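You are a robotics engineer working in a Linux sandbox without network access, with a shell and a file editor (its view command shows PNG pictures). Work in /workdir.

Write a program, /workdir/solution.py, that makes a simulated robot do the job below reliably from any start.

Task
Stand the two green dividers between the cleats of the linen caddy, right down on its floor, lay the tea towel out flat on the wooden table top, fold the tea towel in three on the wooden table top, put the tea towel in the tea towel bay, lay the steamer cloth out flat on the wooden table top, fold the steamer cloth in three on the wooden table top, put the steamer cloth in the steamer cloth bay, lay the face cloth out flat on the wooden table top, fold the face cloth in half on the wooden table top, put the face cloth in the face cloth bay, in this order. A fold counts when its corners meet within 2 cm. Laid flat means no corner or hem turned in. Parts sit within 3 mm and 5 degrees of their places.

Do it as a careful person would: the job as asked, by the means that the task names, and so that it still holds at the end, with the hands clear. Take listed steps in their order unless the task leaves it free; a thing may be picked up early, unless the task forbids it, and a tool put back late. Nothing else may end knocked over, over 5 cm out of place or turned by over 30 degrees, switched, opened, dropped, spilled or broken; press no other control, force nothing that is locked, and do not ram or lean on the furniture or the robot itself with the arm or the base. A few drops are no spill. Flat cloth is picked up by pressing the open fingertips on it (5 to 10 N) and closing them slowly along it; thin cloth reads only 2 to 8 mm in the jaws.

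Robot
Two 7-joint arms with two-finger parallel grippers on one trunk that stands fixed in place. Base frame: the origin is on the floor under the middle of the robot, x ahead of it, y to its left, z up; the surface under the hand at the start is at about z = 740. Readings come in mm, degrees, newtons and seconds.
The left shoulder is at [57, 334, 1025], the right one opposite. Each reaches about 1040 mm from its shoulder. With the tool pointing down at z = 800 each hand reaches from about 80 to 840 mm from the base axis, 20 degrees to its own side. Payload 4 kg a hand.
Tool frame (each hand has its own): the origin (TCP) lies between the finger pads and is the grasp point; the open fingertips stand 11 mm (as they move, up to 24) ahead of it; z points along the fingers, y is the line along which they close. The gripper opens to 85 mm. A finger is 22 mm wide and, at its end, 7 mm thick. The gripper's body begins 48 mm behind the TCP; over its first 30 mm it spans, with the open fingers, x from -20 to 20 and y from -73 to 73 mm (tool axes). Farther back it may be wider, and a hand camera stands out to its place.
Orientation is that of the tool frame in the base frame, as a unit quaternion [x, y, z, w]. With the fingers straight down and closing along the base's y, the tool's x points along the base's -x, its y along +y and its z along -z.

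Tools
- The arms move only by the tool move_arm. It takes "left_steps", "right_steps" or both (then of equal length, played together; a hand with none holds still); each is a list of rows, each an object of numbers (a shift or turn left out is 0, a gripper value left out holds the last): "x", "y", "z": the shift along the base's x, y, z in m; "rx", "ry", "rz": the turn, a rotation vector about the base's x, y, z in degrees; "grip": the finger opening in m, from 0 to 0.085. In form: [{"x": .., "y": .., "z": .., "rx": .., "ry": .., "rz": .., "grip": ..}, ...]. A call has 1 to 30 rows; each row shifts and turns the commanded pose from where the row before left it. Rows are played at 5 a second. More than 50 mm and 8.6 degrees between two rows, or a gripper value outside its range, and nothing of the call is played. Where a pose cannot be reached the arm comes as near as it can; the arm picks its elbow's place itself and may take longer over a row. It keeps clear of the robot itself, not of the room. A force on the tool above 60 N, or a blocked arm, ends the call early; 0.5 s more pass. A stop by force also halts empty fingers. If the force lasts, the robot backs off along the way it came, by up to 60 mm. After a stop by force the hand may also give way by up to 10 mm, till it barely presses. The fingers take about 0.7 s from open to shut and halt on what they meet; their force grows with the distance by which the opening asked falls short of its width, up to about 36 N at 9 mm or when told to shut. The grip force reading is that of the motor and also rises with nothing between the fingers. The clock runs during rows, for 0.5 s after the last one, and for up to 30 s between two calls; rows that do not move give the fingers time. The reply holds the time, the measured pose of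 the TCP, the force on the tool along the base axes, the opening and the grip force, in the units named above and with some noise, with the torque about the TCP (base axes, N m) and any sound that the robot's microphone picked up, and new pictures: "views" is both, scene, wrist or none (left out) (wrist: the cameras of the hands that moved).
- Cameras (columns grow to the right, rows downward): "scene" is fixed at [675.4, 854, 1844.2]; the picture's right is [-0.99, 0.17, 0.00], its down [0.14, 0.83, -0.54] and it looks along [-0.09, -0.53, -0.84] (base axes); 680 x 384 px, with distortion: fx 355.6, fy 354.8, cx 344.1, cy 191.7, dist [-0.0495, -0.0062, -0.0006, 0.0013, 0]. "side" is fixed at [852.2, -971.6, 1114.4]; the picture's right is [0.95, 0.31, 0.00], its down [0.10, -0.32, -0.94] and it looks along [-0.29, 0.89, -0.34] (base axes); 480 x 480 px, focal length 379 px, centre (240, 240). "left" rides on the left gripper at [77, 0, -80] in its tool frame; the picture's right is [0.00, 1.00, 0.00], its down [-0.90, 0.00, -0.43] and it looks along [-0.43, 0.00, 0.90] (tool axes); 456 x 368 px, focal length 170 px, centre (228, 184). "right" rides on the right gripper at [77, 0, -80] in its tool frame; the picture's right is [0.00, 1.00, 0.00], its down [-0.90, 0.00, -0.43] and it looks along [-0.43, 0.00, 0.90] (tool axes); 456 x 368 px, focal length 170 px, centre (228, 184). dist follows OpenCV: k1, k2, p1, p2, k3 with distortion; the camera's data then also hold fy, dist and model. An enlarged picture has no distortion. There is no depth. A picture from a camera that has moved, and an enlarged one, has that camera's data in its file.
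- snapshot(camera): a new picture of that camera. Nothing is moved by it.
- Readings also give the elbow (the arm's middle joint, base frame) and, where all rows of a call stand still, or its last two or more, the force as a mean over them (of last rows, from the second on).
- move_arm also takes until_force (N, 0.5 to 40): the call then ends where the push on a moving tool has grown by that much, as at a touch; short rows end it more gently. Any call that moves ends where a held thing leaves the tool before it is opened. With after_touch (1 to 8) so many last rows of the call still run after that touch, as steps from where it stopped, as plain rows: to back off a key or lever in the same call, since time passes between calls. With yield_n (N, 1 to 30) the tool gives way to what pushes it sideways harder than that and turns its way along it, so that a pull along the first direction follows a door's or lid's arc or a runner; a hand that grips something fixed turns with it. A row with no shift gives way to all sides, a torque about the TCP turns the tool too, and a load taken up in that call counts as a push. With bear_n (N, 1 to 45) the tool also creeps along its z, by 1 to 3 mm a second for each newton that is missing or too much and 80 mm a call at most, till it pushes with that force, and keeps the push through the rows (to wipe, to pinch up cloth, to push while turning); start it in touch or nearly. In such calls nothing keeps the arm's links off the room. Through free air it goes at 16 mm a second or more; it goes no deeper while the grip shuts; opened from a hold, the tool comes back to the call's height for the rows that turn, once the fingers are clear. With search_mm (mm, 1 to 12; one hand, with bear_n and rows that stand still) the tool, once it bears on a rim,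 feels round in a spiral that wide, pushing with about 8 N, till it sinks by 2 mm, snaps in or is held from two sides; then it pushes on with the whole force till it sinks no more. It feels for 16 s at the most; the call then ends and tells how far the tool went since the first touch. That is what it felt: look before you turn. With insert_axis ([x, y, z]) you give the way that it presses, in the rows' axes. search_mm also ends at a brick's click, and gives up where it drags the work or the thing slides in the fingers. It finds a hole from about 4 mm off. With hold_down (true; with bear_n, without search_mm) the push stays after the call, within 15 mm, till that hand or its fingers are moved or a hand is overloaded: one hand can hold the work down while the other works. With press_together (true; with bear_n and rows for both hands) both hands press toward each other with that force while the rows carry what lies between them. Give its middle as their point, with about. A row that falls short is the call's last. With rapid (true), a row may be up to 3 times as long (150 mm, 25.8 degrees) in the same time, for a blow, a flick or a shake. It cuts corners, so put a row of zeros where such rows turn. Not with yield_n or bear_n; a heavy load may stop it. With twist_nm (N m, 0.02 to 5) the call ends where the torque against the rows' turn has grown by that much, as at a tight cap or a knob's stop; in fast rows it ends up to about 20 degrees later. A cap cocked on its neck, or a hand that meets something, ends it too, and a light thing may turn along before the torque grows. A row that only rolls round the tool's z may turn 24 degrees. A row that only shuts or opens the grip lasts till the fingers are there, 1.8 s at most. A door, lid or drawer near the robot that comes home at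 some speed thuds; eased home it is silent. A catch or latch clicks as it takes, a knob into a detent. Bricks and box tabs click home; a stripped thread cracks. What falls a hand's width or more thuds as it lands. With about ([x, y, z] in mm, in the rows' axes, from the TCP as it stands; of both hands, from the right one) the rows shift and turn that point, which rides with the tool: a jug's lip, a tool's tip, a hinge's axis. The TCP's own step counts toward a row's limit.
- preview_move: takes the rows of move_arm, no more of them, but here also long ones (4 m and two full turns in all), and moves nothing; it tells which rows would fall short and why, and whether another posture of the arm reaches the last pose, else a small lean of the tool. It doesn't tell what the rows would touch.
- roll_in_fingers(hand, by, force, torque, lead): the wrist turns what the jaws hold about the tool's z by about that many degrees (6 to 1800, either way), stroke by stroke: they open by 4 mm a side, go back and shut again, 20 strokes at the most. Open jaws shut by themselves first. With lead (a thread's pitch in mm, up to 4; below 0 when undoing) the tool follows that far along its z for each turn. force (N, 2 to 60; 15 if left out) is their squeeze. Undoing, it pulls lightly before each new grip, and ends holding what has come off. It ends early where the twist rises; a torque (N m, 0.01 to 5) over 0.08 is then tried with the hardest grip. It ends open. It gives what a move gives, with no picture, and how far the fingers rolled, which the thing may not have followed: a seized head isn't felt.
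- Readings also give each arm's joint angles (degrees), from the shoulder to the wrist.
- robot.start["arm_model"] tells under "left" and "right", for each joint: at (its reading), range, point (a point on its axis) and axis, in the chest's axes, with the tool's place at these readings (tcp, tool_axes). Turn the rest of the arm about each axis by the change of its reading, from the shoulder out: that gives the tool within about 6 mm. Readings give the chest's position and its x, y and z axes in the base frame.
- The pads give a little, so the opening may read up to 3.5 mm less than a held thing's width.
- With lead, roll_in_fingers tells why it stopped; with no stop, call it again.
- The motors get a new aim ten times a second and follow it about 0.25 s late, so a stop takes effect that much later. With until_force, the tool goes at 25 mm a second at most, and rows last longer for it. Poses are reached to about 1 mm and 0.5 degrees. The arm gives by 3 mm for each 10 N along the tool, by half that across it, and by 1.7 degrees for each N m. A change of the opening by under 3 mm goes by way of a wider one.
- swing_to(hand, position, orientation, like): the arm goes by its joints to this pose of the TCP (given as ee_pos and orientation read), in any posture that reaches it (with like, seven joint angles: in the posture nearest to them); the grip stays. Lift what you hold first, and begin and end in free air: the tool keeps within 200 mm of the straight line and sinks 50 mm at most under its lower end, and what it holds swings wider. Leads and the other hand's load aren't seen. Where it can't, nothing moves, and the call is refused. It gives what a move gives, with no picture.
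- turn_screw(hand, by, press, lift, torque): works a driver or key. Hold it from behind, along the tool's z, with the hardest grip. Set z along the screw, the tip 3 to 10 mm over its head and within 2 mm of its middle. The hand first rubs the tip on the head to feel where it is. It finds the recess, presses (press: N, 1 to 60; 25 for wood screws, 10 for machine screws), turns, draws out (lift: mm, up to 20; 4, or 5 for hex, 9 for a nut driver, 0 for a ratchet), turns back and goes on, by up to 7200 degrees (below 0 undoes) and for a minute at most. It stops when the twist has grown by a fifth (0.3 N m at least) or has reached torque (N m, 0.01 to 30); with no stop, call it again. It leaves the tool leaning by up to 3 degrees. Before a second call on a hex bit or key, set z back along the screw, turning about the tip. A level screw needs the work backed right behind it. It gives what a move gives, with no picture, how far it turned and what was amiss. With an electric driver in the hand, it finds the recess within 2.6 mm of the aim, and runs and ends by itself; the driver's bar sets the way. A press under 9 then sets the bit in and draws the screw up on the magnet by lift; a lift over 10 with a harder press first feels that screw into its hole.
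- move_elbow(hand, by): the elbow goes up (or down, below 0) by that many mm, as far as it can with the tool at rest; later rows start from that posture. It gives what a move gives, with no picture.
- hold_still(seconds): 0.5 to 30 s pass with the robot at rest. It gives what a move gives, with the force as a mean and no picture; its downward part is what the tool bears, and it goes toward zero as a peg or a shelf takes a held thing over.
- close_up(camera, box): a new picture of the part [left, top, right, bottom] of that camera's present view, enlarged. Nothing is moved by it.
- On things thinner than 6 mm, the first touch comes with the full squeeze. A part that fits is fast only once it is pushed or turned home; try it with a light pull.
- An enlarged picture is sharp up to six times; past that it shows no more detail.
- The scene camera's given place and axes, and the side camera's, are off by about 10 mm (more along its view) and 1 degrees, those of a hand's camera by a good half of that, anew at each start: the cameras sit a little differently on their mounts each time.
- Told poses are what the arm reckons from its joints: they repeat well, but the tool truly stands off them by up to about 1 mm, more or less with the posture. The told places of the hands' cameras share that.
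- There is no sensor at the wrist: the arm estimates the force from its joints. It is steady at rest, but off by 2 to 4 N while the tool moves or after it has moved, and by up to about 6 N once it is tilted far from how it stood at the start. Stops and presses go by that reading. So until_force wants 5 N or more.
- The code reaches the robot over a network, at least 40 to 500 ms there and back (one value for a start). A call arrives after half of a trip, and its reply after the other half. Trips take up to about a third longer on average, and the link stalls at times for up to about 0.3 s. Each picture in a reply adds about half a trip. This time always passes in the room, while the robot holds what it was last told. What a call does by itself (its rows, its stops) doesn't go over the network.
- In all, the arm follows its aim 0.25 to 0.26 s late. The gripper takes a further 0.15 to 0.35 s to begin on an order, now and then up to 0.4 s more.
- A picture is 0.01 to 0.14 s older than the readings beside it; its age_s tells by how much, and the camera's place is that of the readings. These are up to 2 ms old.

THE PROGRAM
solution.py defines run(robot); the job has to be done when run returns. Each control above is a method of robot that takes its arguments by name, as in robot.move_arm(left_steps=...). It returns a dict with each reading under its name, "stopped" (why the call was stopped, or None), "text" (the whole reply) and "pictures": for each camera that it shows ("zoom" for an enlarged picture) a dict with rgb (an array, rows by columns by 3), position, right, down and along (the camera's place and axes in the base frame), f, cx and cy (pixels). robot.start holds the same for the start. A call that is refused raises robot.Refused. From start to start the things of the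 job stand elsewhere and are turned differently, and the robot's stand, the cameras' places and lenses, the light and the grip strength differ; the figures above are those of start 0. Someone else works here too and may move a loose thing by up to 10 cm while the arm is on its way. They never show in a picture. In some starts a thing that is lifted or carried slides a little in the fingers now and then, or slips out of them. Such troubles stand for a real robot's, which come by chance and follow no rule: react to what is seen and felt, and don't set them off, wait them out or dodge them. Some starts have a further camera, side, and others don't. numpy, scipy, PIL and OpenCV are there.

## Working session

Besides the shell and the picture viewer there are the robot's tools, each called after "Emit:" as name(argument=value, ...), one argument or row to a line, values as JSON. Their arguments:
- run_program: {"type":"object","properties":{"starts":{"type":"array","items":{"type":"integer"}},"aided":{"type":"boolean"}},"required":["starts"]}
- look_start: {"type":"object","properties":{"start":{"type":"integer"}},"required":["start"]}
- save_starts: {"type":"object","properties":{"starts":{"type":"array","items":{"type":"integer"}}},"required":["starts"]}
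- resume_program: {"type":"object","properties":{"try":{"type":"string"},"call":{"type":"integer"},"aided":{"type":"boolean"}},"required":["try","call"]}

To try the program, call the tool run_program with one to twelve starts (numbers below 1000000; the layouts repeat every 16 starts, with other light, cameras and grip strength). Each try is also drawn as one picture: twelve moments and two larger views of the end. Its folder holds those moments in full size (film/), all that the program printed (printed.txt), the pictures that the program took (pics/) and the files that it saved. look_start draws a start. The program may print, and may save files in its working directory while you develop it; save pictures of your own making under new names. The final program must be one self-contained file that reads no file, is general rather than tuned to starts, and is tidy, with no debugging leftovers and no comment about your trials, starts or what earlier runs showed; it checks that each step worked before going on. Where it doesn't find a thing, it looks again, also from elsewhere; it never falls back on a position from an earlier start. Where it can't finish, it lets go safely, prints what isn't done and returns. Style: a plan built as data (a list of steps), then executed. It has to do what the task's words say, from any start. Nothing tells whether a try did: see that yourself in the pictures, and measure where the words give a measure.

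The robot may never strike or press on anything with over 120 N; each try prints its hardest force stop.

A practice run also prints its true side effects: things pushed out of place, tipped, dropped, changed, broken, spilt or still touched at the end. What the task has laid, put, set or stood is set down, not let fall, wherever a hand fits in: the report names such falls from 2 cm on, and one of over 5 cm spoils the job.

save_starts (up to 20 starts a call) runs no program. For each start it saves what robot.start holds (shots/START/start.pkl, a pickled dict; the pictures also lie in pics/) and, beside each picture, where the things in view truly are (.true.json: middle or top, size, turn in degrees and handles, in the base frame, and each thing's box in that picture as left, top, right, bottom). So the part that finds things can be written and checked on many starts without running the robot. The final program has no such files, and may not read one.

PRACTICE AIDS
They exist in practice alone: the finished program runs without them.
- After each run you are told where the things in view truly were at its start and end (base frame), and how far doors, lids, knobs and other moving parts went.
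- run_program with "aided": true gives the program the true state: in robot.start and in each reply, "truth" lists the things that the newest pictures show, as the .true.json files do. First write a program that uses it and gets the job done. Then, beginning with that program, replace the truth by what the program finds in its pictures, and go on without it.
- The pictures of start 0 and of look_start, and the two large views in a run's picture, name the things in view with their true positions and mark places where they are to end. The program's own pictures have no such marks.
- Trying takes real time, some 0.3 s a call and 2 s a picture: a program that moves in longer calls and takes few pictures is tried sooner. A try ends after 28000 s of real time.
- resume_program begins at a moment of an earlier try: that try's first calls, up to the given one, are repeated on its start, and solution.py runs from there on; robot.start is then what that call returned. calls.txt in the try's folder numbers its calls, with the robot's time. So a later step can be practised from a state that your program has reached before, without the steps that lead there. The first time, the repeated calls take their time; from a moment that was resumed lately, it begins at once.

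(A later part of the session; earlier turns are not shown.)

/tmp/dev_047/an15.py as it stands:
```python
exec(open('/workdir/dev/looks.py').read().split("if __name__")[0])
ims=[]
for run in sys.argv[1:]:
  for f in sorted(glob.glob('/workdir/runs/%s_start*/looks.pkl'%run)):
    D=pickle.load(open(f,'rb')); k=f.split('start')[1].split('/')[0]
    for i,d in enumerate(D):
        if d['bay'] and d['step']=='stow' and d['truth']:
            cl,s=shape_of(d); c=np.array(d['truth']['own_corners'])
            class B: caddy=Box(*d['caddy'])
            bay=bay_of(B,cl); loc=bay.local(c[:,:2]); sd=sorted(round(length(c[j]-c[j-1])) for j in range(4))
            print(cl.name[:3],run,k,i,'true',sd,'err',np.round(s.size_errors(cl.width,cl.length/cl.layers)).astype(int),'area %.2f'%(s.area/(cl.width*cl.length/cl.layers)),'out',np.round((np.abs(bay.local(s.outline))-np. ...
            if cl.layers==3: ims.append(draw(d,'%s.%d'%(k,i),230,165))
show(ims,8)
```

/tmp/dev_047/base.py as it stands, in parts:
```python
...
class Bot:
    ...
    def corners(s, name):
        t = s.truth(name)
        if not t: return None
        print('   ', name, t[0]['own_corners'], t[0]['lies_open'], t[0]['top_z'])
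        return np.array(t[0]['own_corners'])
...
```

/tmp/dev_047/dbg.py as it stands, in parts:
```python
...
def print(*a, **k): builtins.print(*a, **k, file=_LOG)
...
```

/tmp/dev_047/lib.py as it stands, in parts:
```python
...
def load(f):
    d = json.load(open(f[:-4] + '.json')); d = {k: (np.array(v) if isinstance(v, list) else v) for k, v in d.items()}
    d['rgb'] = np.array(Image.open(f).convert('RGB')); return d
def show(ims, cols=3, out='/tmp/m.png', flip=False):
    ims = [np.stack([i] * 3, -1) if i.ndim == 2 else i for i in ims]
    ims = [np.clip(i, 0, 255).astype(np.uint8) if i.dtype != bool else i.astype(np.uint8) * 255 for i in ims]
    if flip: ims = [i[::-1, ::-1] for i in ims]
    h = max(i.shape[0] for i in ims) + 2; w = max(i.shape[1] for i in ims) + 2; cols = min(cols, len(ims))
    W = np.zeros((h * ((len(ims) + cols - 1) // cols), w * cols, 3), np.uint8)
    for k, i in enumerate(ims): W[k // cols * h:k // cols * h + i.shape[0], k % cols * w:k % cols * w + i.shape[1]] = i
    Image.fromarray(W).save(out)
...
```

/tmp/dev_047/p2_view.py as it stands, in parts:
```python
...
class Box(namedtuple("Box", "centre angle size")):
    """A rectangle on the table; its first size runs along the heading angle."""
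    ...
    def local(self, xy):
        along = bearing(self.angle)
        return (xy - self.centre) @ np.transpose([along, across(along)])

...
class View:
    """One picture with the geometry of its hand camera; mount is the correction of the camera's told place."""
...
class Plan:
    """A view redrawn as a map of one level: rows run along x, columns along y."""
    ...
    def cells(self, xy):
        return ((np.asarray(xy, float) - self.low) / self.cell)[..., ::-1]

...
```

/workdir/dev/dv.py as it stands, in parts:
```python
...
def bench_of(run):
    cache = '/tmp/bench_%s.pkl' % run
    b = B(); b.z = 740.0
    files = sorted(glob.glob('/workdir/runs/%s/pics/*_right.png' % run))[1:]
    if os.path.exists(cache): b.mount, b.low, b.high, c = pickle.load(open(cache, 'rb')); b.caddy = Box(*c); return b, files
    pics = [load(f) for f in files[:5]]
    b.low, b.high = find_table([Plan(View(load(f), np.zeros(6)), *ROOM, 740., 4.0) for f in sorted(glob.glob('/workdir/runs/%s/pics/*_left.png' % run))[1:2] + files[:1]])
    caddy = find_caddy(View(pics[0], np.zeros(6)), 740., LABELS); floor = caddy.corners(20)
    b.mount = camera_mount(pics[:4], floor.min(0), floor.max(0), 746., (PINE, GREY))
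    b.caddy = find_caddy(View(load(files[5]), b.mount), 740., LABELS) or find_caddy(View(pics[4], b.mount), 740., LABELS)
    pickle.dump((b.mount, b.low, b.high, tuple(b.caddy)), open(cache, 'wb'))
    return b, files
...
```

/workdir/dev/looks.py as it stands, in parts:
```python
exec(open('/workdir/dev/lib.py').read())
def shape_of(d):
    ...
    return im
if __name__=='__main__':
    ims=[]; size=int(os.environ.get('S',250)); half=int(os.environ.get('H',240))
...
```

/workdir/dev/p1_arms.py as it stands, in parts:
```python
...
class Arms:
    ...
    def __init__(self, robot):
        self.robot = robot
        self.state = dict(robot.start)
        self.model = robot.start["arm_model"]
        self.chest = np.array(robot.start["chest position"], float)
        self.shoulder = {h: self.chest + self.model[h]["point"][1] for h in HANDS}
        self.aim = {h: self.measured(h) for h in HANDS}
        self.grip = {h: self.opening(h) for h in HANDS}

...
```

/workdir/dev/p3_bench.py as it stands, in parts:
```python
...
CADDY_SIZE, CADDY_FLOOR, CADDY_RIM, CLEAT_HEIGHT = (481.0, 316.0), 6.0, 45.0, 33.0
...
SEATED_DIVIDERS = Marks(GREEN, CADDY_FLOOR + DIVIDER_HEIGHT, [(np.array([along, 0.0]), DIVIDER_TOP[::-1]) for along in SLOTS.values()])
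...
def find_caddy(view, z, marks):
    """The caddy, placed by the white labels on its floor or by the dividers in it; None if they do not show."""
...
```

```bash
cd /workdir; cat dev/p7_cloth.py
```

```text
# ---------------------------------------------------------------- laying out, folding and stowing

Lay = namedtuple("Lay", "centre held wide", defaults=(False,))
Fault = namedtuple("Fault", "depth xy inward pointed")
AHEAD = np.array([1.0, 0.0])
CREASE_SHIFT, MENDABLE = 1.0, 36.0
CORNER_DEPTH, SWEEP = 13.0, 3.0
ARC = ((0.08, 0.2), (0.25, 0.38), (0.5, 0.45), (0.75, 0.38), (0.92, 0.2), (1, 0))


def descent(end, way, hang, turn, floor=0.0, drag=30.0):
    """Stations that let a cloth hanging this long down while drawing it out along a way, the fingers stopping at end."""
    return [Station(end - way * (hang + drag) * back, floor + z, turn)
            for back, z in ((1, hang + 14), (0.9, hang - 10), (0.65, 0.66 * hang), (0.15, 0.13 * hang + 4), (0, 8))]


def ascent(middle, top):
    """Stations that lift a cloth from where it was pinched and bring it to the top station."""
    return [Station(middle, min(90, 0.5 * top.z)),
            Station(middle + 0.15 * (top.xy - middle), 0.8 * top.z, top.turn / 3),
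            Station(middle + 0.6 * (top.xy - middle), top.z, top.turn * 2 / 3), top]


def hang_routes(middle, body, lays):
    """Routes that lift a cloth whose body lies this way from the fingers and lay it by one of the (cost, end, way, hang) lays."""
    routes = []
    for cost, end, way, hang in lays:
        shortest = wrap(heading(-way) - heading(body))
        for turn in (shortest, shortest - math.copysign(360, shortest)):
            if abs(turn) < 215:
                down = descent(end, way, hang, turn, drag=45.0)[:-1] + [Station(end, 24, turn), Station(end - SWEEP * way, 8, turn)]
                routes.append((cost + 0.1 * abs(turn), ascent(middle, down[0]) + down))
    return routes


def misses_at(bench, tip):
    return sum(length(xy - tip.xy) < 60 for xy in bench.misses)


def cornerness(bench, tip):
    """How likely a tip of the outline is a corner that the fingers can get."""
    return math.exp(-((tip.angle - 92) / 18) ** 2) - 0.4 * max(misses_at(bench, tip) - 1, 0)


def held_tips(bench, cloth, shape):
    """For each tip of the outline, whether the last lay held the cloth there."""
    lay = bench.last_lay.get(cloth)
    in_place = lay is not None and length(shape.centre - lay.centre) < 130
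    return [in_place and min(length(tip.xy - xy) for xy in lay.held) < 45 for tip in shape.tips]


def corner_opening(cloth):
    """The opening of the fingers that raises a ridge in a corner; stiffer cloth needs more."""
    return 29 + 4 * cloth.thickness


def corner_holds(bench, cloth, tips):
    """The holds and the bite that raise a ridge across these tips; a wider bite where the fingers have come up empty."""
    misses = min(max(misses_at(bench, tip) for tip in tips), 3)
    holds = [Hold(tip.xy + tip.inward * CORNER_DEPTH, tip.inward) for tip in tips]
    return holds, Bite(corner_opening(cloth) * (1 + misses / 6), 0.0, 24)


def inset(cloth):
    """How far from its corner a cloth is held."""
    return CORNER_DEPTH + corner_opening(cloth)


def firm_hold(cloth):
    """The least opening that a hold on two plies reads; a single ply slips out."""
    return 0.65 * cloth.thickness


def diagonal(cloth):
    """How far the cloth hangs below fingers that hold one corner."""
    return math.hypot(cloth.length, cloth.width) - inset(cloth)


def hem_candidates(bench, cloth, shape, stuck):
    """Pairs of tips by which the cloth is likely to fall open, as (score, first, second), the best first."""
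    held, pairs = held_tips(bench, cloth, shape), []
    wide = any(held) and bench.last_lay[cloth].wide
    for (i, a), (j, b) in itertools.permutations(enumerate(shape.tips), 2):
        chord, run = length(b.xy - a.xy), (b.index - a.index) % len(shape.outline)
        if 140 < chord < max(cloth.length + 10, 295) and run < min(1.9 * chord, len(shape.outline) / 2):
            inward = across(unit(b.xy - a.xy))
            bulge = ((a.xy - shape.stretch_of(a.index, a.index + run)) @ inward).max() / chord
            behind = ((shape.outline - a.xy) @ inward).max() / cloth.length
            whole = max(math.exp(-((run - side) / 25) ** 2) for side in (cloth.width, cloth.length))
            score = 2.1 * (cornerness(bench, a) + cornerness(bench, b)) + 1.6 * whole + 3 * behind + 1.5 * min(chord / cloth.width, 1)
            score -= 4.2 * bulge + 2 * (run / chord - 1) + (chord > cloth.length + 8)
            score -= 2 * (held[i] and held[j]) + (2 if stuck else 0.3) * (held[i] + held[j])
            score += (4.5 if stuck else 2.8) * (wide and held[i] != held[j])
            pairs.append((score, i, j))
    return sorted(pairs, reverse=True)


def lay_down(bench, cloth, grip, stations, hang):
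    """Draw the hanging cloth out along the stations, undo the pinch, and note where the held tips are."""
    grip.carry(stations, 200)
    end, way = stations[-1], unit(stations[-1].xy - stations[0].xy)
    drag = (SWEEP + 8) * way
    held = [tips_of(bench.arms.aim[hand])[:2] - inset(cloth) * turned(finger.inward, end.turn) + drag for hand, finger in grip.fingers.items()]
    grip.unpinch(cloth, end.turn, drag)
    bench.places[cloth] = end.xy - way * (hang / 2 - 20)
    bench.last_lay[cloth] = Lay(bench.places[cloth], held, (end.span or 0) > cloth.width + 40)


def lane(bench, cloth):
    """The lay that draws a cloth out along the work area by one tip."""
    return 0, work_area(bench).point((diagonal(cloth) / 2 + 6, 0)), AHEAD, diagonal(cloth)


def hem_lays(bench, cloth, margin):
    """The lays that draw a cloth out along the work area, held this far from a hem."""
    area, hang = work_area(bench), cloth.length - margin
    near = area.point((-0.15 * area.size[0] - 0.35 * cloth.length, 0))
    return [(0, near + (margin + 14) * AHEAD, -AHEAD, hang), (10, near + hang * AHEAD, AHEAD, hang)]


def hang_by_tip(bench, cloth, shape, lays=None):
    """Lift the cloth by its likeliest corner and draw it out; its lowest point, a corner, trails."""
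    scores = [100 * cornerness(bench, tip) + 0.5 * length(tip.xy - shape.centre) - 90 * held
              for tip, held in zip(shape.tips, held_tips(bench, cloth, shape))]
    best, grip = -math.inf, None
    for k in np.argsort(scores)[::-1]:
        if scores[k] > best:
            (hold,), bite = corner_holds(bench, cloth, [shape.tips[k]])
            routes = [(cost + abs(skew) / 2, route) for skew in (0, 40, -40)
                      for cost, route in hang_routes(middle_of([hold], bite), turned(hold.inward, skew), lays or [lane(bench, cloth)])]
            option = choose_grip(bench, shape, [hold], bite, routes)
            if option and scores[k] - option.cost > best:
                best, grip = scores[k] - option.cost, option
    if grip is None:
        raise Trouble("no tip of the %s is in reach" % cloth.name)
    grip.take(cloth, shape, 45, firm_hold(cloth))
    grip.carry(grip.route[:4], 250)
    lay_down(bench, cloth, grip, grip.route[4:], diagonal(cloth))
    return True


def hang_by_hem(bench, cloth, shape):
    """Lift the cloth by two tips, draw the edge between them taut and lay the cloth out; False if no such edge is in reach."""
    history, margin = bench.history[cloth], 0.7 * inset(cloth)
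    stuck = bool(history) and shape.area < 1.06 * history[-1][1].area and not is_spread(shape, cloth, 30)
    best, grip = 2.0, None
    for score, i, j in hem_candidates(bench, cloth, shape, stuck)[:5]:
        if score > best + 0.4:
            holds, bite = corner_holds(bench, cloth, [shape.tips[i], shape.tips[j]])
            routes = hang_routes(middle_of(holds, bite), across(unit(holds[1].xy - holds[0].xy)), hem_lays(bench, cloth, margin))
            option = choose_grip(bench, shape, holds, bite, routes)
            if option and score - option.cost / 120 > best:
                best, grip = score - option.cost / 120, option
    if grip is None:
        return False
    grip.take(cloth, shape, 35, firm_hold(cloth))
    grip.carry(grip.route[:4], 250)
    span = grip.stretch(grip.route[3], cloth.length - 2 * margin + 25)
    aside = np.array([0.0, max(span + 2 * margin + 10 - work_area(bench).size[1], 0) / 2])
    down = [station._replace(xy=station.xy + aside, span=span) for station in grip.route[4:]]
    lay_down(bench, cloth, grip, down if grip.paths(down) else grip.route[4:], cloth.length - margin)
    return True


def turned_in(shape):
    """The corners and hems at which the outline falls short of its frame, the deepest first; a corner that is only drawn in stays pointed."""
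    faults = []
    for k, corner in enumerate(shape.frame):
        way, back = (unit(shape.frame[(k + step) % 4] - corner) for step in (1, -1))
        inward = unit(way + back)
        depth = ((shape.outline - corner) @ inward).min()
        pointed = any(tip.angle < 115 and length(tip.xy - corner) < 1.5 * depth + 12 for tip in shape.tips)
        if depth > (12 if pointed else 7):
            faults.append(Fault(depth, corner, inward, pointed))
        side = corner + np.outer(np.arange(35, shape.sides[k] - 35, 5), way)
        if len(side) and (depths := -shape.depth(side)).max() > 10:
            faults.append(Fault(depths.max(), side[depths.argmax()], across(way), False))
    return sorted(faults, key=lambda fault: -fault.depth)


def is_spread(shape, cloth, leeway):
    return np.abs(shape.size_errors(cloth.length, cloth.width)).max() < leeway and shape.area > (1 - leeway / 200) * cloth.length * cloth.width


def is_flat(shape, cloth):
    return is_spread(shape, cloth, 12) and not turned_in(shape)


def stroke_out(bench, cloth, shape, fault):
    """Pin the cloth with one finger and stroke what is turned up outward with the other."""
    grip = choose_grip(bench, shape, [Hold(fault.xy - 6 * fault.inward, fault.inward)], Bite(min(2 * fault.depth + 26, 84.0), -1.5, 20))
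    if grip:
        grip.hover(0.0)
        grip.stroke(np.linspace(0, grip.bite.opening, round(grip.bite.opening / 6)), 1 + cloth.thickness, 6)
        bench.arms.go({hand: bench.within_reach(hand, raised(bench.arms.aim[hand], 60)) for hand in grip.fingers})
    return bool(grip)


def pinch_out(bench, cloth, shape, fault):
    """Pinch a ridge into a curled corner, which straightens it, and draw that flat again."""
    hold, bite = Hold(fault.xy + 9 * fault.inward, fault.inward), Bite(38.0, 0.0, 12, crosswise=True, force=7.0)
    grip = fault.pointed and fault.depth < 18 and choose_grip(bench, shape, [hold], bite)
    if grip:
        grip.take(cloth, shape, 15)
        grip.unpinch(cloth)
    return bool(grip)


def mend(bench, cloth, shape, tried, leeway):
    """Work on a fault of a cloth that is spread out, in a way not yet tried there in vain; False if there is none."""
    faults = turned_in(shape)
    if is_spread(shape, cloth, leeway) and faults and faults[0].depth < MENDABLE and len(tried) < 8:
        for remedy, fault in itertools.product((stroke_out, pinch_out), faults):
            here = [(used, old.depth) for used, old in tried if length(fault.xy - old.xy) < 45]
            promising = remedy not in [used for used, _ in here] or fault.depth < min(depth for _, depth in here) - 3
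            if promising and remedy(bench, cloth, shape, fault):
                tried.append((remedy, fault))
                return True
    return False


def turn_over(bench, cloth, shape):
    """Lay a spread cloth on its other face, so that what is tucked under comes up; the hem it is held by stays turned for now."""
    fault, bite, grips = turned_in(shape)[0], Bite(corner_opening(cloth), 0.0, 0), []
    strip = CORNER_DEPTH + bite.opening / 2
    for k in np.flatnonzero(shape.sides < cloth.width + 30):
        a, b = np.roll(shape.frame, -k, 0)[:2]
        along = unit(b - a)
        if (fault.xy - a) @ across(along) > 60:
            holds = [Hold(corner + side * 18 * along + CORNER_DEPTH * across(along), across(along)) for corner, side in ((a, 1), (b, -1))]
            lays = [(cost, end + strip * way, way, hang) for cost, end, way, hang in hem_lays(bench, cloth, inset(cloth))]
            grips.append(choose_grip(bench, shape, holds, bite, hang_routes(middle_of(holds, bite), -across(along), lays)))
    grip = min(filter(None, grips), key=lambda grip: grip.cost, default=None)
    if grip is None:
        return False
    grip.take(cloth, shape, 15)
    grip.carry(grip.route, 200)
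    way, held = unit(grip.route[-1].xy - grip.route[4].xy), [tips_of(bench.arms.aim[hand])[:2] for hand in HANDS]
    bench.places[cloth] = grip.route[-1].xy - way * (cloth.length - strip) / 2
    bench.last_lay[cloth] = Lay(bench.places[cloth], held)
    grip.let_go(4 * way)
    return True


def next_moves(cloth, shape, history):
    """The ways to go on with a cloth that is not flat, the most promising first; history holds the last (move, shape before it)."""
    moves, areas = [move for move, _ in history], [before.area for _, before in history] + [shape.area]
    faults = is_spread(shape, cloth, 20) and turned_in(shape)
    relaid = moves[-1:] == [hang_by_hem] and is_spread(history[-1][1], cloth, 20)
    if faults and turn_over not in moves[-2:] and (relaid or faults[0].depth < MENDABLE):
        return turn_over, hang_by_hem, hang_by_tip
    stalled = moves[-4:] == [hang_by_hem] * 4 and max(areas[-3:]) < 1.04 * max(areas[-5:-3]) and not is_spread(shape, cloth, 30)
    return (hang_by_tip,) if stalled else (hang_by_hem, hang_by_tip)


def take_out(bench, cloth):
    """Lift a cloth that lies badly in its bay back onto the table."""
    shape, bay = cloth_in_bay(bench, cloth), bay_of(bench, cloth)
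    if shape is None:
        return
    spots = bay.point([(aside * (cloth.bay_width / 2 - 35), along) for aside in (-1, 0, 1) for along in range(-90, 91, 10)])
    spot, way = spots[np.argmax(shape.depth(spots))], across(bearing(bay.angle))
    hold = Hold(spot - 22 * way, way, CADDY_FLOOR)
    down = descent(*lane(bench, cloth)[1:], 0.0)
    grip = choose_grip(bench, shape, [hold], Bite(44.0, 0.0, 0), [(0, [Station(spot, down[0].z)] + down)])
    if grip is None:
        raise Trouble("the %s is out of reach in the caddy" % cloth.name)
    bench.doubted = shape.centre
    grip.take(cloth, shape, 20)
    grip.carry(grip.route, 200)
    grip.let_go()


def make_room(bench, cloth):
    """Have this cloth on the table, and move the others out of the work area, each to the freest lane."""
    area = work_area(bench)
    for _ in range(5):
        plan = overview(bench, bench.caddy.point((40, 560)), 500)
        shapes = {c: shape for c in CLOTHS[CLOTHS.index(cloth):] if (shape := cloth_on_table(bench, plan, c))}
        bench.places.update({c: shape.centre for c, shape in shapes.items()})
        in_the_way = [c for c in shapes if c is not cloth and area.holds(plan.places(shapes[c].mask), 20).sum() * plan.cell ** 2 > 800]
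        if not in_the_way:
            return None if cloth in shapes else take_out(bench, cloth)
        other, lays = in_the_way[0], []
        taken = sum(shape.mask for c, shape in shapes.items() if c is not other)
        for y in np.arange(bench.high[1] - 110, area.centre[1] + 270, -30):
            end = np.array([bench.low[0] + 70 + diagonal(other), y])
            track = end - np.array([(0, 0), (0.7, 0.36), (1, 0), (0.7, -0.36)]) * diagonal(other)
            lays.append(((taken * plan.inside(track)).sum() * plan.cell ** 2 / 100, end, AHEAD, diagonal(other)))
        hang_by_tip(bench, other, find_cloth(bench, other), sorted(lays, key=lambda lay: lay[0])[:2])
    raise Trouble("there is no room on the table")


def lay_flat(bench, cloth):
    """Hang and draw out the cloth, by one tip or by a hem, and mend it, till it lies flat where it can be folded."""
    make_room(bench, cloth)
    tried, history = [], bench.history.setdefault(cloth, [])
    while bench.has_time():
        shape = find_cloth(bench, cloth)
        if is_flat(shape, cloth) and folding_grip(bench, cloth, shape):
            history.clear()
            return
        if not mend(bench, cloth, shape, tried, 50 if history and history[-1][0] is turn_over else 20):
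            move = next(move for move in next_moves(cloth, shape, history) if move(bench, cloth, shape))
            history.append((move, shape))
            tried.clear()
    raise Trouble("the %s would not lie flat" % cloth.name)


def folding_grip(bench, cloth, shape):
    """The easiest grip that folds a flat cloth so that it can then be stowed, with the way it draws; None if there is none."""
    bite, grips = Bite(36.0 + 2 * cloth.thickness, 0.0, 0), []
    for k in range(4):
        a, b, c, d = np.roll(shape.frame, -k, 0)
        way, run = unit(c + d - a - b), length(c + d - a - b) / 2
        if run > cloth.length - 30:
            aside, ridge, width = 14 * unit(b - a), bite.opening / 2, run / cloth.layers + 6
            holds = [Hold(start + (end - start) / cloth.layers + side * aside - (ridge + CREASE_SHIFT) * way, way) for start, end, side in ((a, d, 1), (b, c, -1))]
            middle = middle_of(holds, bite)
            if cloth.layers == 3:
                travel = (c + d) / 2 + (cloth.overshoot - ridge) * way - middle
                route = [Station(middle + share * travel, 8 + rise * length(travel)) for share, rise in ARC]
                edge = d - width * way, c - width * way
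            else:
                end = middle + way * (run / 2 - 2 * ridge + cloth.overshoot)
                route = [Station(middle - ridge * way, run / 4)] + descent(end, way, run / 2 - ridge, 0.0, cloth.thickness, 45.0)
                edge = c + (cloth.overshoot - ridge) * way, d + (cloth.overshoot - ridge) * way
            grip = choose_grip(bench, shape, holds, bite, [(0, route)])
            later = grip and stowing_grip(bench, cloth, shape, *edge, width)
            if later:
                grips.append((grip.cost + later.cost, k, grip, way))
    return min(grips)[2:] if grips else None


def fold(bench, cloth):
    """Pinch a crease across the cloth and draw it over: from a third to the far hem, or from the middle till both halves trail."""
    shape = find_cloth(bench, cloth)
    choice = is_flat(shape, cloth) and folding_grip(bench, cloth, shape)
    if not choice:
        raise Undone("the %s no longer lies flat within reach" % cloth.name)
    grip, way = choice
    grip.take(cloth, shape, 8)
    bench.leading_edges[cloth] = -way if cloth.layers == 3 else way
    grip.carry(grip.route, 120)
    grip.let_go(0.43 * grip.bite.opening * way)
    bench.places[cloth] = grip.route[-1].xy - way * cloth.length / cloth.layers / 2
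    if not is_folded(find_cloth(bench, cloth), cloth):
        raise Undone("the corners of the %s do not meet" % cloth.name)


def is_folded(shape, cloth):
    width = cloth.length / cloth.layers
    errors = shape.size_errors(cloth.width, width)
    return (-25 if cloth.layers == 3 else -45) < errors.min() and errors.max() < 22 and shape.area < (cloth.width + 12) * (width + 20)


def stowing_grip(bench, cloth, shape, a, b, width):
    """The grip that takes a folded cloth by its edge from a to b and draws it over a wall into its bay, so that all layers trail."""
    along, bay = unit(b - a), bay_of(bench, cloth)
    holds = [Hold(corner + side * 25 * along - 8 * across(along), across(along)) for corner, side in ((a, 1), (b, -1))]
    bite = Bite(46.0, cloth.layers * cloth.thickness - 2, 0, force=7.0)
    middle, hang, routes = middle_of(holds, bite), width - 30, []
    top = CADDY_FLOOR + DIVIDER_HEIGHT
    for side in (-1, 1):
        way = side * bearing(bay.angle)
        turn, wall = wrap(heading(-way) - heading(across(along))), bay.centre - way * cloth.bay_width / 2
        up = [Station(middle + across(along) * hang * share, z, turn * turning)
              for share, z, turning in ((0.15, 0.6 * hang, 0), (0.45, top + hang + 30, 0), (0.45, top + hang + 30, 0.5))]
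        down = [Station(wall + way * run, z, turn) for run, z in ((-26, top + hang + 30), (-26, top + hang - 20), (0.45 * hang, top + 0.5 * hang),
                                                                  (0.9 * hang, CADDY_FLOOR + 0.35 * hang), ((cloth.bay_width - width) / 2 + hang + 3, CADDY_FLOOR + 9))]
        routes.append((0.3 * abs(turn), up + down))
    return choose_grip(bench, shape, holds, bite, routes)


def stow(bench, cloth):
    """Pinch all layers at the edge where the top one would else fall open, carry the cloth hanging and lay it into its bay."""
    bench.search_caddy(SEATED_DIVIDERS)
    shape = find_cloth(bench, cloth)
    edge = np.argmax((shape.frame + np.roll(shape.frame, -1, 0)) @ bench.leading_edges[cloth])
    grip = is_folded(shape, cloth) and stowing_grip(bench, cloth, shape, *np.roll(shape.frame, -edge, 0)[:2], shape.sides.min())
    if not grip:
        raise Undone("the %s no longer lies folded within reach" % cloth.name)
    grip.take(cloth, shape, 22)
    grip.reseat(2.6 * cloth.thickness)
    grip.carry(grip.route[:4], 150)
    grip.carry(grip.route[4:], 80)
    grip.smooth_down((26 - 2 * cloth.thickness) * unit(grip.route[-1].xy - grip.route[-2].xy))
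    shape = cloth_in_bay(bench, cloth)
    if not (shape and is_folded(shape, cloth) and bay_of(bench, cloth).holds(shape.outline, (10, 2)).all()):
        raise Undone("the %s does not lie folded in its bay" % cloth.name)
```

```bash
cd /workdir; cat dev/lib.py; cat dev/an15.py; cat dev/bays.py; cat dev/ed.py; cat mk.sh; ls runs/048_start120 | head -30; ls runs/048_start120/pics | head -100 | tr '\n' ' '
```

```text
import pickle, json, glob, os, sys
from PIL import Image
for _f in sorted(glob.glob('/workdir/dev/p[0-9]*_*.py')): exec(compile(open(_f).read(), _f, 'exec'))
def load(f):
    d = json.load(open(f[:-4] + '.json')); d = {k: (np.array(v) if isinstance(v, list) else v) for k, v in d.items()}
    d['rgb'] = np.array(Image.open(f).convert('RGB')); return d
def show(ims, cols=3, out='/tmp/m.png', flip=False):
    ims = [np.stack([i] * 3, -1) if i.ndim == 2 else i for i in ims]
    ims = [np.clip(i, 0, 255).astype(np.uint8) if i.dtype != bool else i.astype(np.uint8) * 255 for i in ims]
    if flip: ims = [i[::-1, ::-1] for i in ims]
    h = max(i.shape[0] for i in ims) + 2; w = max(i.shape[1] for i in ims) + 2; cols = min(cols, len(ims))
    W = np.zeros((h * ((len(ims) + cols - 1) // cols), w * cols, 3), np.uint8)
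    for k, i in enumerate(ims): W[k // cols * h:k // cols * h + i.shape[0], k % cols * w:k % cols * w + i.shape[1]] = i
    Image.fromarray(W).save(out)
def V(*a): return np.array(a, float)
exec(open('/workdir/dev/looks.py').read().split("if __name__")[0])
import re
ims=[]
for run in sys.argv[1:]:
  for f in sorted(glob.glob('/workdir/runs/%s_start*/looks.pkl'%run)):
    D=pickle.load(open(f,'rb')); k=f.split('start')[1].split('/')[0]; L=open(f.replace('looks.pkl','log.txt')).read()
    for i,d in enumerate(D):
        if d['bay'] and d['step']=='stow' and d['truth']:
            cl,s=shape_of(d); c=np.array(d['truth']['own_corners']); c0=np.array(D[i-1]['truth']['own_corners'])
            class B: caddy=Box(*d['caddy'])
            bay=bay_of(B,cl); sd=lambda c: [round(length((c[j]-c[j-1])[:2])) for j in range(4)]
            part=L.split('LOOK %d '%(i-1))[1].split('LOOK %d '%i)[0]; rs=re.findall(r'NOTE reseat (.*)',part); op=re.findall(r'OPEN \w+ (\[.*\])',part); st=re.findall(r'turn (-?\d+)',part)
            ok=('DONE' in L.split('LOOK %d '%i)[1].split('\n')[1])
            print(cl.name[:3],k,i,sd(c0),'->',sd(c),'err',np.round(s.size_errors(cl.width,cl.length/cl.layers)).astype(int),'a%.2f'%(s.area/(cl.width*cl.length/cl.layers)),'out',np.round((np.abs(bay.local(s.outline))-np.array(bay.size)/2).max(0)).astype(int),'top',round(d['truth']['top_z']-746),'ok' if ok else 'NO',op[-1],rs[-1].replace(', ',' '),'turn',st[-1])
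            if cl.layers==3: ims+=[draw(D[i-1],'%s.%d'%(k,i-1),190,165),draw(d,'%s.%d %s'%(k,i,'' if ok else 'NO'),190,165)]
show(ims,10)
exec(open('/workdir/dev/looks.py').read().split("if __name__")[0])
ims=[]
for a in sys.argv[2:]:
    r,i=a.split('.'); d=pickle.load(open('/workdir/runs/%s_start%s/looks.pkl'%tuple(r.split('/')),'rb'))[int(i)]; cl,s=shape_of(d); p=s.plan
    im=p.rgb.copy(); cv2.drawContours(im,cv2.findContours(np.uint8(s.mask),cv2.RETR_EXTERNAL,cv2.CHAIN_APPROX_NONE)[0],-1,(255,0,255),1)
    class B: caddy=Box(*d['caddy'])
    if d['bay']: cv2.polylines(im,[np.int32(p.cells(bay_of(B,cl).corners()))],True,(0,255,255),1)
    for q in d['truth']['own_corners']: cv2.circle(im,tuple(np.int32(p.cells(q[:2])).tolist()),4,(255,0,0))
    im=np.ascontiguousarray(im[::-1,::-1]); out=np.zeros((310,480,3),np.uint8); h,w=min(310,im.shape[0]),min(480,im.shape[1]); out[:h,:w]=im[:h,:w]
    cv2.putText(out,a,(2,14),0,0.5,(255,255,0)); ims.append(out)
show(ims,int(sys.argv[1]))
def sub(f, a, b):
    f = '/workdir/dev/' + f + '.py'; s = open(f).read(); assert s.count(a) == 1, (f, a, s.count(a)); open(f, 'w').write(s.replace(a, b))
#!/bin/sh
cd /workdir; rm -rf /tmp/var; mkdir /tmp/var; F=""; for f in "$@"; do F="$F dev/$f.py"; done; cat dev/p[0-9]_*.py dev/dbg.py $F > solution.py; python3 -m py_compile solution.py && wc -l solution.py
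calls.txt
film
film.png
log.txt
looks.pkl
pics
printed.txt
solution.py
000_left.json 000_left.png 000_right.json 000_right.png 000_scene.json 000_scene.png 000_side.json 000_side.png 005_left.json 005_left.png 006_right.json 006_right.png 008_left.json 008_left.png 009_right.json 009_right.png 012_left.json 012_left.png 013_right.json 013_right.png 015_left.json 015_left.png 016_right.json 016_right.png 023_right.json 023_right.png 024_right.json 024_right.png 026_right.json 026_right.png 029_right.json 029_right.png 030_zoom.json 030_zoom.png 035_right.json 035_right.png 051_right.json 051_right.png 057_right.json 057_right.png 059_right.json 059_right.png 061_right.json 061_right.png 064_right.json 064_right.png 065_zoom.json 065_zoom.png 068_right.json 068_right.png 086_right.json 086_right.png 092_left.json 092_left.png 095_left.json 095_left.png 096_zoom.json 096_zoom.png 098_left.json 098_left.png 113_left.json 113_left.png 115_left.json 115_left.png 116_zoom.json 116_zoom.png 119_right.json 119_right.png 120_left.json 120_left.png 137_left.json 137_left.png 139_left.json 139_left.png 140_zoom.json 140_zoom.png 143_right.json 143_right.png 144_left.json 144_left.png 161_left.json 161_left.png 164_left.json 164_left.png 165_zoom.json 165_zoom.png 167_left.json 167_left.png 168_right.json 168_right.png 184_left.json 184_left.png 185_zoom.json 185_zoom.png 187_right.json 187_right.png 188_left.json 188_left.png 205_left.json 205_left.png 
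```

```bash
cd /workdir; cat > /tmp/cad.py <<'EOF'
exec(open('/workdir/dev/lib.py').read())
TRUE={116:(576,-259),117:(522,-207),118:(575,-258),119:(577,-260),120:(578,-259),121:(578,-159),122:(481,-260),123:(479,-157),124:(576,-158),125:(527,-209),126:(571,-257)}
def cases(run='048'):
    for f in sorted(glob.glob('/workdir/runs/%s_start*/looks.pkl'%run)):
        D=pickle.load(open(f,'rb')); k=int(f.split('start')[1].split('/')[0])
        mounts=[d['mount'] for d in D if d['bay']]
        if not mounts: continue
        rights=sorted(int(os.path.basename(p)[:3]) if os.path.basename(p)[3]=='_' else int(os.path.basename(p)[:4]) for p in glob.glob(f.replace('looks.pkl','pics/*_right.png')))
        for i,d in enumerate(D):
            if d['step']=='stow' and not d['bay']:
                n=max(r for r in rights if r<d['n'])
                yield k,i,View(load(f.replace('looks.pkl','pics/%03d_right.png'%n)),mounts[0]),d['z'],Box(*D[0]['caddy']),Box(*d['caddy'])
if __name__=='__main__':
    ims=[]
    for k,i,view,z,first,logged in cases():
        c=find_caddy(view,z,SEATED_DIVIDERS)
        print(k,i,'true',TRUE.get(k),'first',np.round(first.centre,1),round(first.angle,1),'logged',np.round(logged.centre,1),round(logged.angle,1),'now',c and (np.round(first.local(c.centre),1),round(c.angle-first.angle,1)))
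        if k in (120,116,123,125) and len(ims)<8:
            p=Plan(view,first.centre-(290,220),first.centre+(290,220),z+CADDY_RIM,1.2); im=p.rgb.copy()
            cv2.polylines(im,[np.int32(p.cells(c.corners()))],True,(255,0,255),1); ims.append(im)
    show(ims,4)
EOF
python3 /tmp/cad.py
```

```text
116 9 true (576, -259) first [ 576.6 -258.3] 0.5 logged [ 577.6 -258.1] 0.0 now NoneTraceback (most recent call last):
  File "/tmp/cad.py", line 20, in <module>
    cv2.polylines(im,[np.int32(p.cells(c.corners()))],True,(255,0,255),1); ims.append(im)
                                       ^^^^^^^^^
AttributeError: 'NoneType' object has no attribute 'corners'
```

View /tmp/m.png

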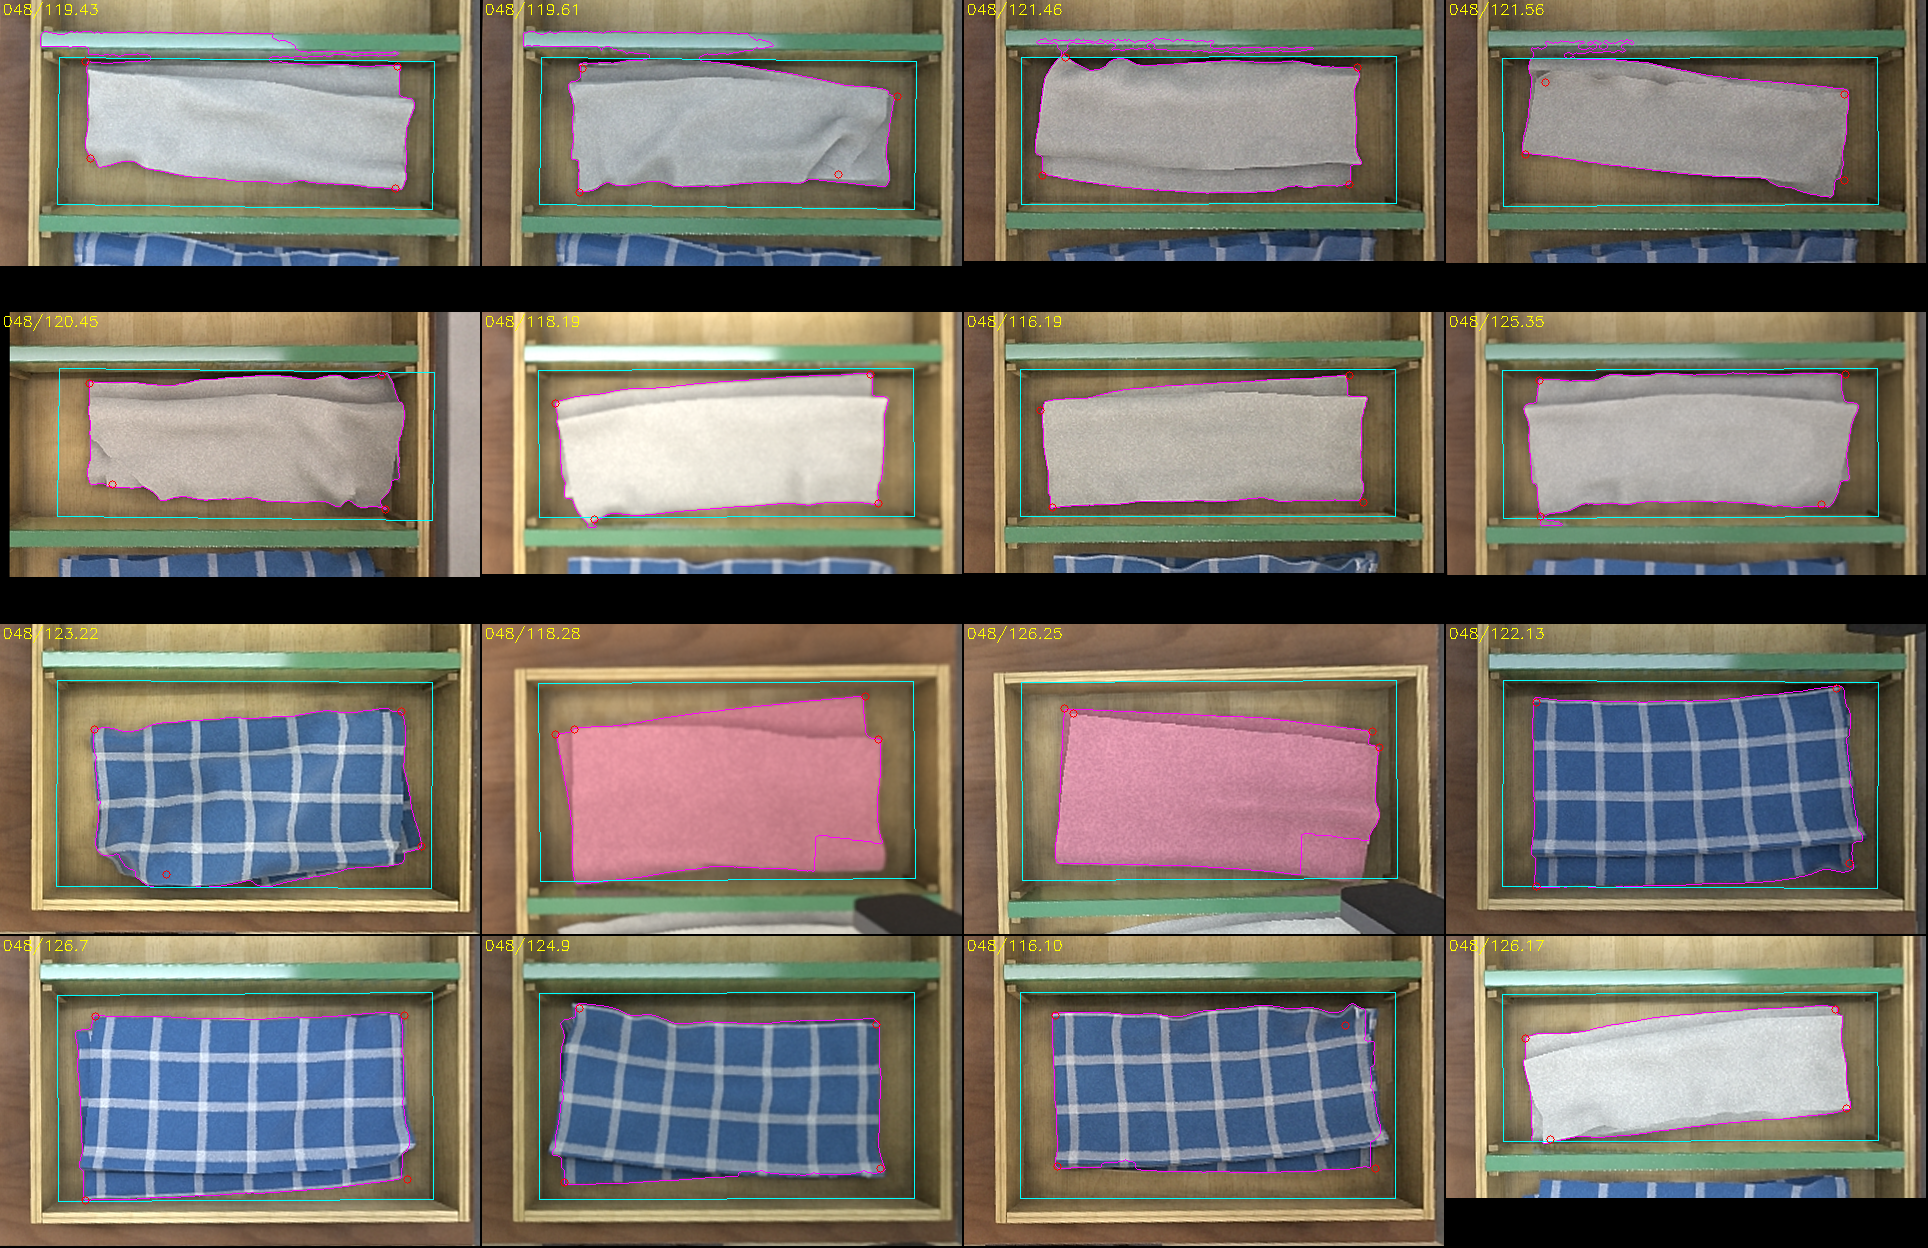

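```bash
cd /workdir; grep -n "LOOK 9 " -B14 runs/048_start116/log.txt | cut -c1-170; ls runs/048_start116/pics/*right.png | tr '\n' ' ' | sed 's#runs/048_start116/pics/##g'; python3 - <<'EOF'
import pickle
D=pickle.load(open('/workdir/runs/048_start116/looks.pkl','rb'))
print([(d['step'],d['n']) for d in D])
EOF
grep -n "snapshot\|close_up" runs/048_start116/calls.txt | head -50 | cut -c1-100
```

```text
170-  #178 t=302.2 real=943 move_arm 3  L [617.1, 201.9, 766.8] F[0.1, -0.6, -0.3] o40.0/0 j[19, 52, 12, 79, -12, 50, -98] | R [625.3, -21.4, 767.0] F[0.1, -1.0, 1.0] o40
171-  #179 t=303.8 real=946 move_arm 5 {'bear_n': 9.0} L [618.1, 202.3, 763.8] F[-1.4, 0.2, 9.4] o40.0/2 j[19, 53, 12, 79, -12, 50, -98] | R [626.1, -20.9, 763.6] F[-2.8,
172-  #180 t=306.4 real=954 move_arm 10 {'bear_n': 9.0} L [601.7, 200.5, 765.5] F[2.5, 0.4, 8.9] o4.7/7 j[20, 51, 12, 83, -12, 46, -98] | R [609.5, -22.0, 765.3] F[3.0, -
173-OPEN fold [2.5, 4.7] 
174-  #181 t=308.3 real=961 move_arm 2  L [601.7, 200.4, 766.0] F[0.5, 0.8, -0.3] o2.5/36 j[20, 51, 12, 83, -12, 46, -98]
175-  #182 t=309.3 real=964 move_arm 1  L [596.8, 200.8, 770.0] F[-0.1, 1.1, -0.7] o2.5/36 j[20, 50, 12, 84, -12, 48, -98] | R [605.4, -23.1, 769.4] F[-0.2, -0.5, -0.5] o
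176-NOTE grip [(2.5, 22), (2.5, 36)]
177-  #183 t=313.3 real=979 move_arm 17  L [384.0, 185.4, 774.4] F[1.2, -1.9, 6.6] o2.5/36 j[31, 34, 10, 124, -15, 22, -103] | R [390.1, -38.8, 772.0] F[-1.1, -0.1, 0.0] 
178-  #184 t=316.2 real=988 move_arm 5  L [365.3, 184.9, 841.9] F[-1.5, -0.4, 1.5] o22.3/0 j[37, 23, 16, 124, -11, 34, -108] | R [372.5, -39.6, 841.9] F[-0.5, 0.4, -1.2] 
179-  #185 t=319.6 real=991 move_arm 14  L [424.2, 78.1, 1123.2] F[1.6, 0.5, -0.1] o85.0/0 j[37, 15, 0, 75, 3, 86, -36] | R [536.5, -279.0, 969.4] F[-0.4, 0.4, 0.6] o22.3
180-LOOK 8 fold tea towel area 0.35 sides [124. 251. 133. 264.] fault [9] [[478, 204, 744], [481, -31, 758], [375, -55, 741], [363, 197, 741]] open 0.34 top 762 sides [11
181-DONE 320 fold the tea towel in three
182-  #188 t=323.4 real=996 move_arm 14  R [577.2, -323.4, 990.4] F[-1.3, -0.7, -0.2] o85.3/0 j[-15, 33, -19, 74, 2, 74, 88]
183-  #190 t=327.3 real=1002 move_arm 14  L [405.0, 78.4, 1124.0] F[0.0, 0.3, -0.7] o85.0/0 j[38, 12, 0, 78, 3, 85, -39] | R [536.8, -277.8, 970.2] F[-0.7, -0.6, -0.3] o8
184:LOOK 9 stow tea towel area 0.35 sides [123. 251. 132. 260.] fault [] [[478, 204, 744], [481, -31, 758], [375, -55, 741], [363, 197, 741]] open 0.34 top 762 sides [115
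000_right.png 006_right.png 009_right.png 013_right.png 016_right.png 023_right.png 024_right.png 026_right.png 029_right.png 034_right.png 051_right.png 057_right.png 058_right.png 061_right.png 063_right.png 068_right.png 083_right.png 133_right.png 157_right.png 185_right.png 208_right.png 223_right.png 228_right.png 266_right.png 287_right.png 304_right.png 326_right.png 339_right.png 345_right.png 380_right.png 399_right.png 417_right.png 437_right.png 449_right.png 456_right.png [('lay_flat', 75), ('lay_flat', 90), ('lay_flat', 107), ('lay_flat', 127), ('lay_flat', 145), ('lay_flat', 153), ('lay_flat', 171), ('fold', 174), ('fold', 187), ('stow', 192), ('stow', 207), ('lay_flat', 212), ('lay_flat', 227), ('lay_flat', 245), ('lay_flat', 261), ('lay_flat', 279), ('fold', 282), ('fold', 295), ('stow', 300), ('stow', 314), ('lay_flat', 319), ('lay_flat', 334), ('lay_flat', 351), ('lay_flat', 368), ('lay_flat', 385), ('fold', 388), ('fold', 400), ('stow', 405), ('stow', 422)]
3:3 17.7 s snapshot
4:4 17.9 s snapshot
6:6 21.3 s snapshot
7:7 21.4 s snapshot
9:9 24.8 s snapshot
10:10 25.1 s snapshot
12:12 28.3 s snapshot
13:13 28.4 s snapshot
18:18 40.7 s snapshot
19:19 41.1 s snapshot
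21:21 44.8 s snapshot
23:23 46.8 s snapshot
24:24 47.1 s close_up
28:28 51.1 s snapshot
41:41 72.7 s snapshot
46:46 83.1 s snapshot
47:47 83.5 s snapshot
49:49 87.2 s snapshot
51:51 90.0 s snapshot
52:52 90.3 s close_up
55:55 93.3 s snapshot
67:67 114.3 s snapshot
72:72 124.3 s snapshot
74:74 126.8 s snapshot
75:75 127.0 s close_up
77:77 130.2 s snapshot
87:87 146.7 s snapshot
89:89 149.3 s snapshot
90:90 149.5 s close_up
92:92 153.2 s snapshot
104:104 178.3 s snapshot
106:106 180.4 s snapshot
107:107 180.6 s close_up
109:109 184.9 s snapshot
110:110 185.1 s snapshot
124:124 218.6 s snapshot
126:126 220.6 s snapshot
127:127 220.8 s close_up
129:129 224.6 s snapshot
130:130 224.8 s snapshot
144:144 250.9 s snapshot
145:145 251.1 s close_up
152:152 262.9 s snapshot
153:153 263.1 s close_up
155:155 266.4 s snapshot
156:156 266.6 s snapshot
170:170 294.6 s snapshot
171:171 294.8 s close_up
173:173 296.6 s snapshot
174:174 296.8 s close_up
```

```bash
cd /workdir; cat > /tmp/cad.py <<'EOF'
exec(open('/workdir/dev/lib.py').read())
TRUE={116:(576,-259),117:(522,-207),118:(575,-258),119:(577,-260),120:(578,-259),121:(578,-159),122:(481,-260),123:(479,-157),124:(576,-158),125:(527,-209),126:(571,-257)}
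def cases(run='048'):
    for f in sorted(glob.glob('/workdir/runs/%s_start*/looks.pkl'%run)):
        D=pickle.load(open(f,'rb')); k=int(f.split('start')[1].split('/')[0])
        mounts=[d['mount'] for d in D if d['bay']]
        if not mounts: continue
        num=lambda p:int(os.path.basename(p).split('_')[0])
        first=min(num(p) for p in glob.glob(f.replace('looks.pkl','pics/*_zoom.json')) if json.load(open(p))['position'][2]>1150)
        for p in sorted(glob.glob(f.replace('looks.pkl','pics/*_right.png')),key=num):
            if num(p)>first and json.load(open(p[:-4]+'.json'))['position'][2]>1050:
                yield k,num(p),View(load(p),mounts[0]),D[0]['z'],Box(*D[0]['caddy'])
if __name__=='__main__':
    ims=[]
    for k,i,view,z,first in cases():
        c=find_caddy(view,z,SEATED_DIVIDERS)
        print(k,i,'true',TRUE.get(k),'first',np.round(first.centre,1),round(first.angle,1),'now',c and (np.round(first.local(c.centre),1),round(c.angle-first.angle,1)))
        if k in (120,116,123,125) and len(ims)<8 and c:
            p=Plan(view,first.centre-(290,220),first.centre+(290,220),z+CADDY_RIM,1.0); im=p.rgb.copy()
            cv2.polylines(im,[np.int32(p.cells(c.corners()))],True,(255,0,255),1); ims.append(im)
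    show(ims,4)
EOF
python3 /tmp/cad.py
```

```text
116 223 true (576, -259) first [ 576.6 -258.3] 0.5 now (array([1. , 0.1]), np.float64(-0.5))
116 339 true (576, -259) first [ 576.6 -258.3] 0.5 now (array([0.6, 0.4]), np.float64(-0.4))
116 449 true (576, -259) first [ 576.6 -258.3] 0.5 now (array([0.2, 0.4]), np.float64(-0.4))
117 273 true (522, -207) first [ 524.7 -206.7] 0.3 now (array([0.6, 0.8]), np.float64(-0.1))
117 372 true (522, -207) first [ 524.7 -206.7] 0.3 now (array([0.2, 0.7]), np.float64(-0.1))
117 471 true (522, -207) first [ 524.7 -206.7] 0.3 now (array([-0. ,  0.6]), np.float64(-0.0))
118 238 true (575, -258) first [ 580.8 -258.4] -0.1 now (array([0.4, 1.7]), np.float64(0.4))
118 355 true (575, -258) first [ 580.8 -258.4] -0.1 now (array([0.1, 1.7]), np.float64(0.4))
118 471 true (575, -258) first [ 580.8 -258.4] -0.1 now (array([-2.4,  2.3]), np.float64(0.6))
119 222 true (577, -260) first [ 577.5 -260.5] -0.6 now (array([ 0.9, -0.2]), np.float64(-0.2))
119 319 true (577, -260) first [ 577.5 -260.5] -0.6 now (array([0.4, 0.1]), np.float64(-0.1))
119 632 true (577, -260) first [ 577.5 -260.5] -0.6 now (array([0.7, 0.1]), np.float64(-0.1))
119 857 true (577, -260) first [ 577.5 -260.5] -0.6 now (array([0.5, 0.2]), np.float64(-0.1))
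120 334 true (578, -259) first [ 578.4 -258.6] 0.0 now (array([  1.6, -14.9]), np.float64(-0.5))
120 669 true (578, -259) first [ 578.4 -258.6] 0.0 now (array([  0.9, -30.9]), np.float64(-0.6))
121 357 true (578, -159) first [ 577.6 -159. ] 0.1 now (array([0.9, 0.7]), np.float64(0.2))
121 466 true (578, -159) first [ 577.6 -159. ] 0.1 now (array([0.5, 1. ]), np.float64(0.0))
121 653 true (578, -159) first [ 577.6 -159. ] 0.1 now (array([0.8, 0.6]), np.float64(-0.0))
121 781 true (578, -159) first [ 577.6 -159. ] 0.1 now (array([0.7, 0.8]), np.float64(0.2))
122 262 true (481, -260) first [ 480.7 -261.2] 0.0 now (array([ 0.6, -0.6]), np.float64(-0.2))
122 450 true (481, -260) first [ 480.7 -261.2] 0.0 now (array([ 0.6, -0.4]), np.float64(-0.2))
123 385 true (479, -157) first [ 475.9 -156.3] -0.2 now (array([0.8, 0.5]), np.float64(-0.1))
123 463 true (479, -157) first [ 475.9 -156.3] -0.2 now (array([0.4, 0.7]), np.float64(-0.2))
123 653 true (479, -157) first [ 475.9 -156.3] -0.2 now (array([2.3, 0.5]), np.float64(-0.1))
124 236 true (576, -158) first [ 575.2 -157.4] 0.2 now (array([0.6, 0.4]), np.float64(-0.0))
124 362 true (576, -158) first [ 575.2 -157.4] 0.2 now (array([0. , 0.7]), np.float64(0.0))
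124 459 true (576, -158) first [ 575.2 -157.4] 0.2 now (array([0. , 0.8]), np.float64(0.1))
125 200 true (527, -209) first [ 527.6 -208.5] 0.2 now (array([0.6, 0.8]), np.float64(0.1))
125 586 true (527, -209) first [ 527.6 -208.5] 0.2 now (array([0.5, 0.6]), np.float64(0.2))
126 183 true (571, -257) first [ 579.  -255.6] 0.3 now (array([0.7, 0.8]), np.float64(0.1))
126 310 true (571, -257) first [ 579.  -255.6] 0.3 now (array([0.5, 0.3]), np.float64(-0.0))
126 410 true (571, -257) first [ 579.  -255.6] 0.3 now (array([-2.1,  1.1]), np.float64(0.1))
127 289 true None first [ 528.5 -259.7] -0.1 now (array([0.4, 0.5]), np.float64(0.2))
```

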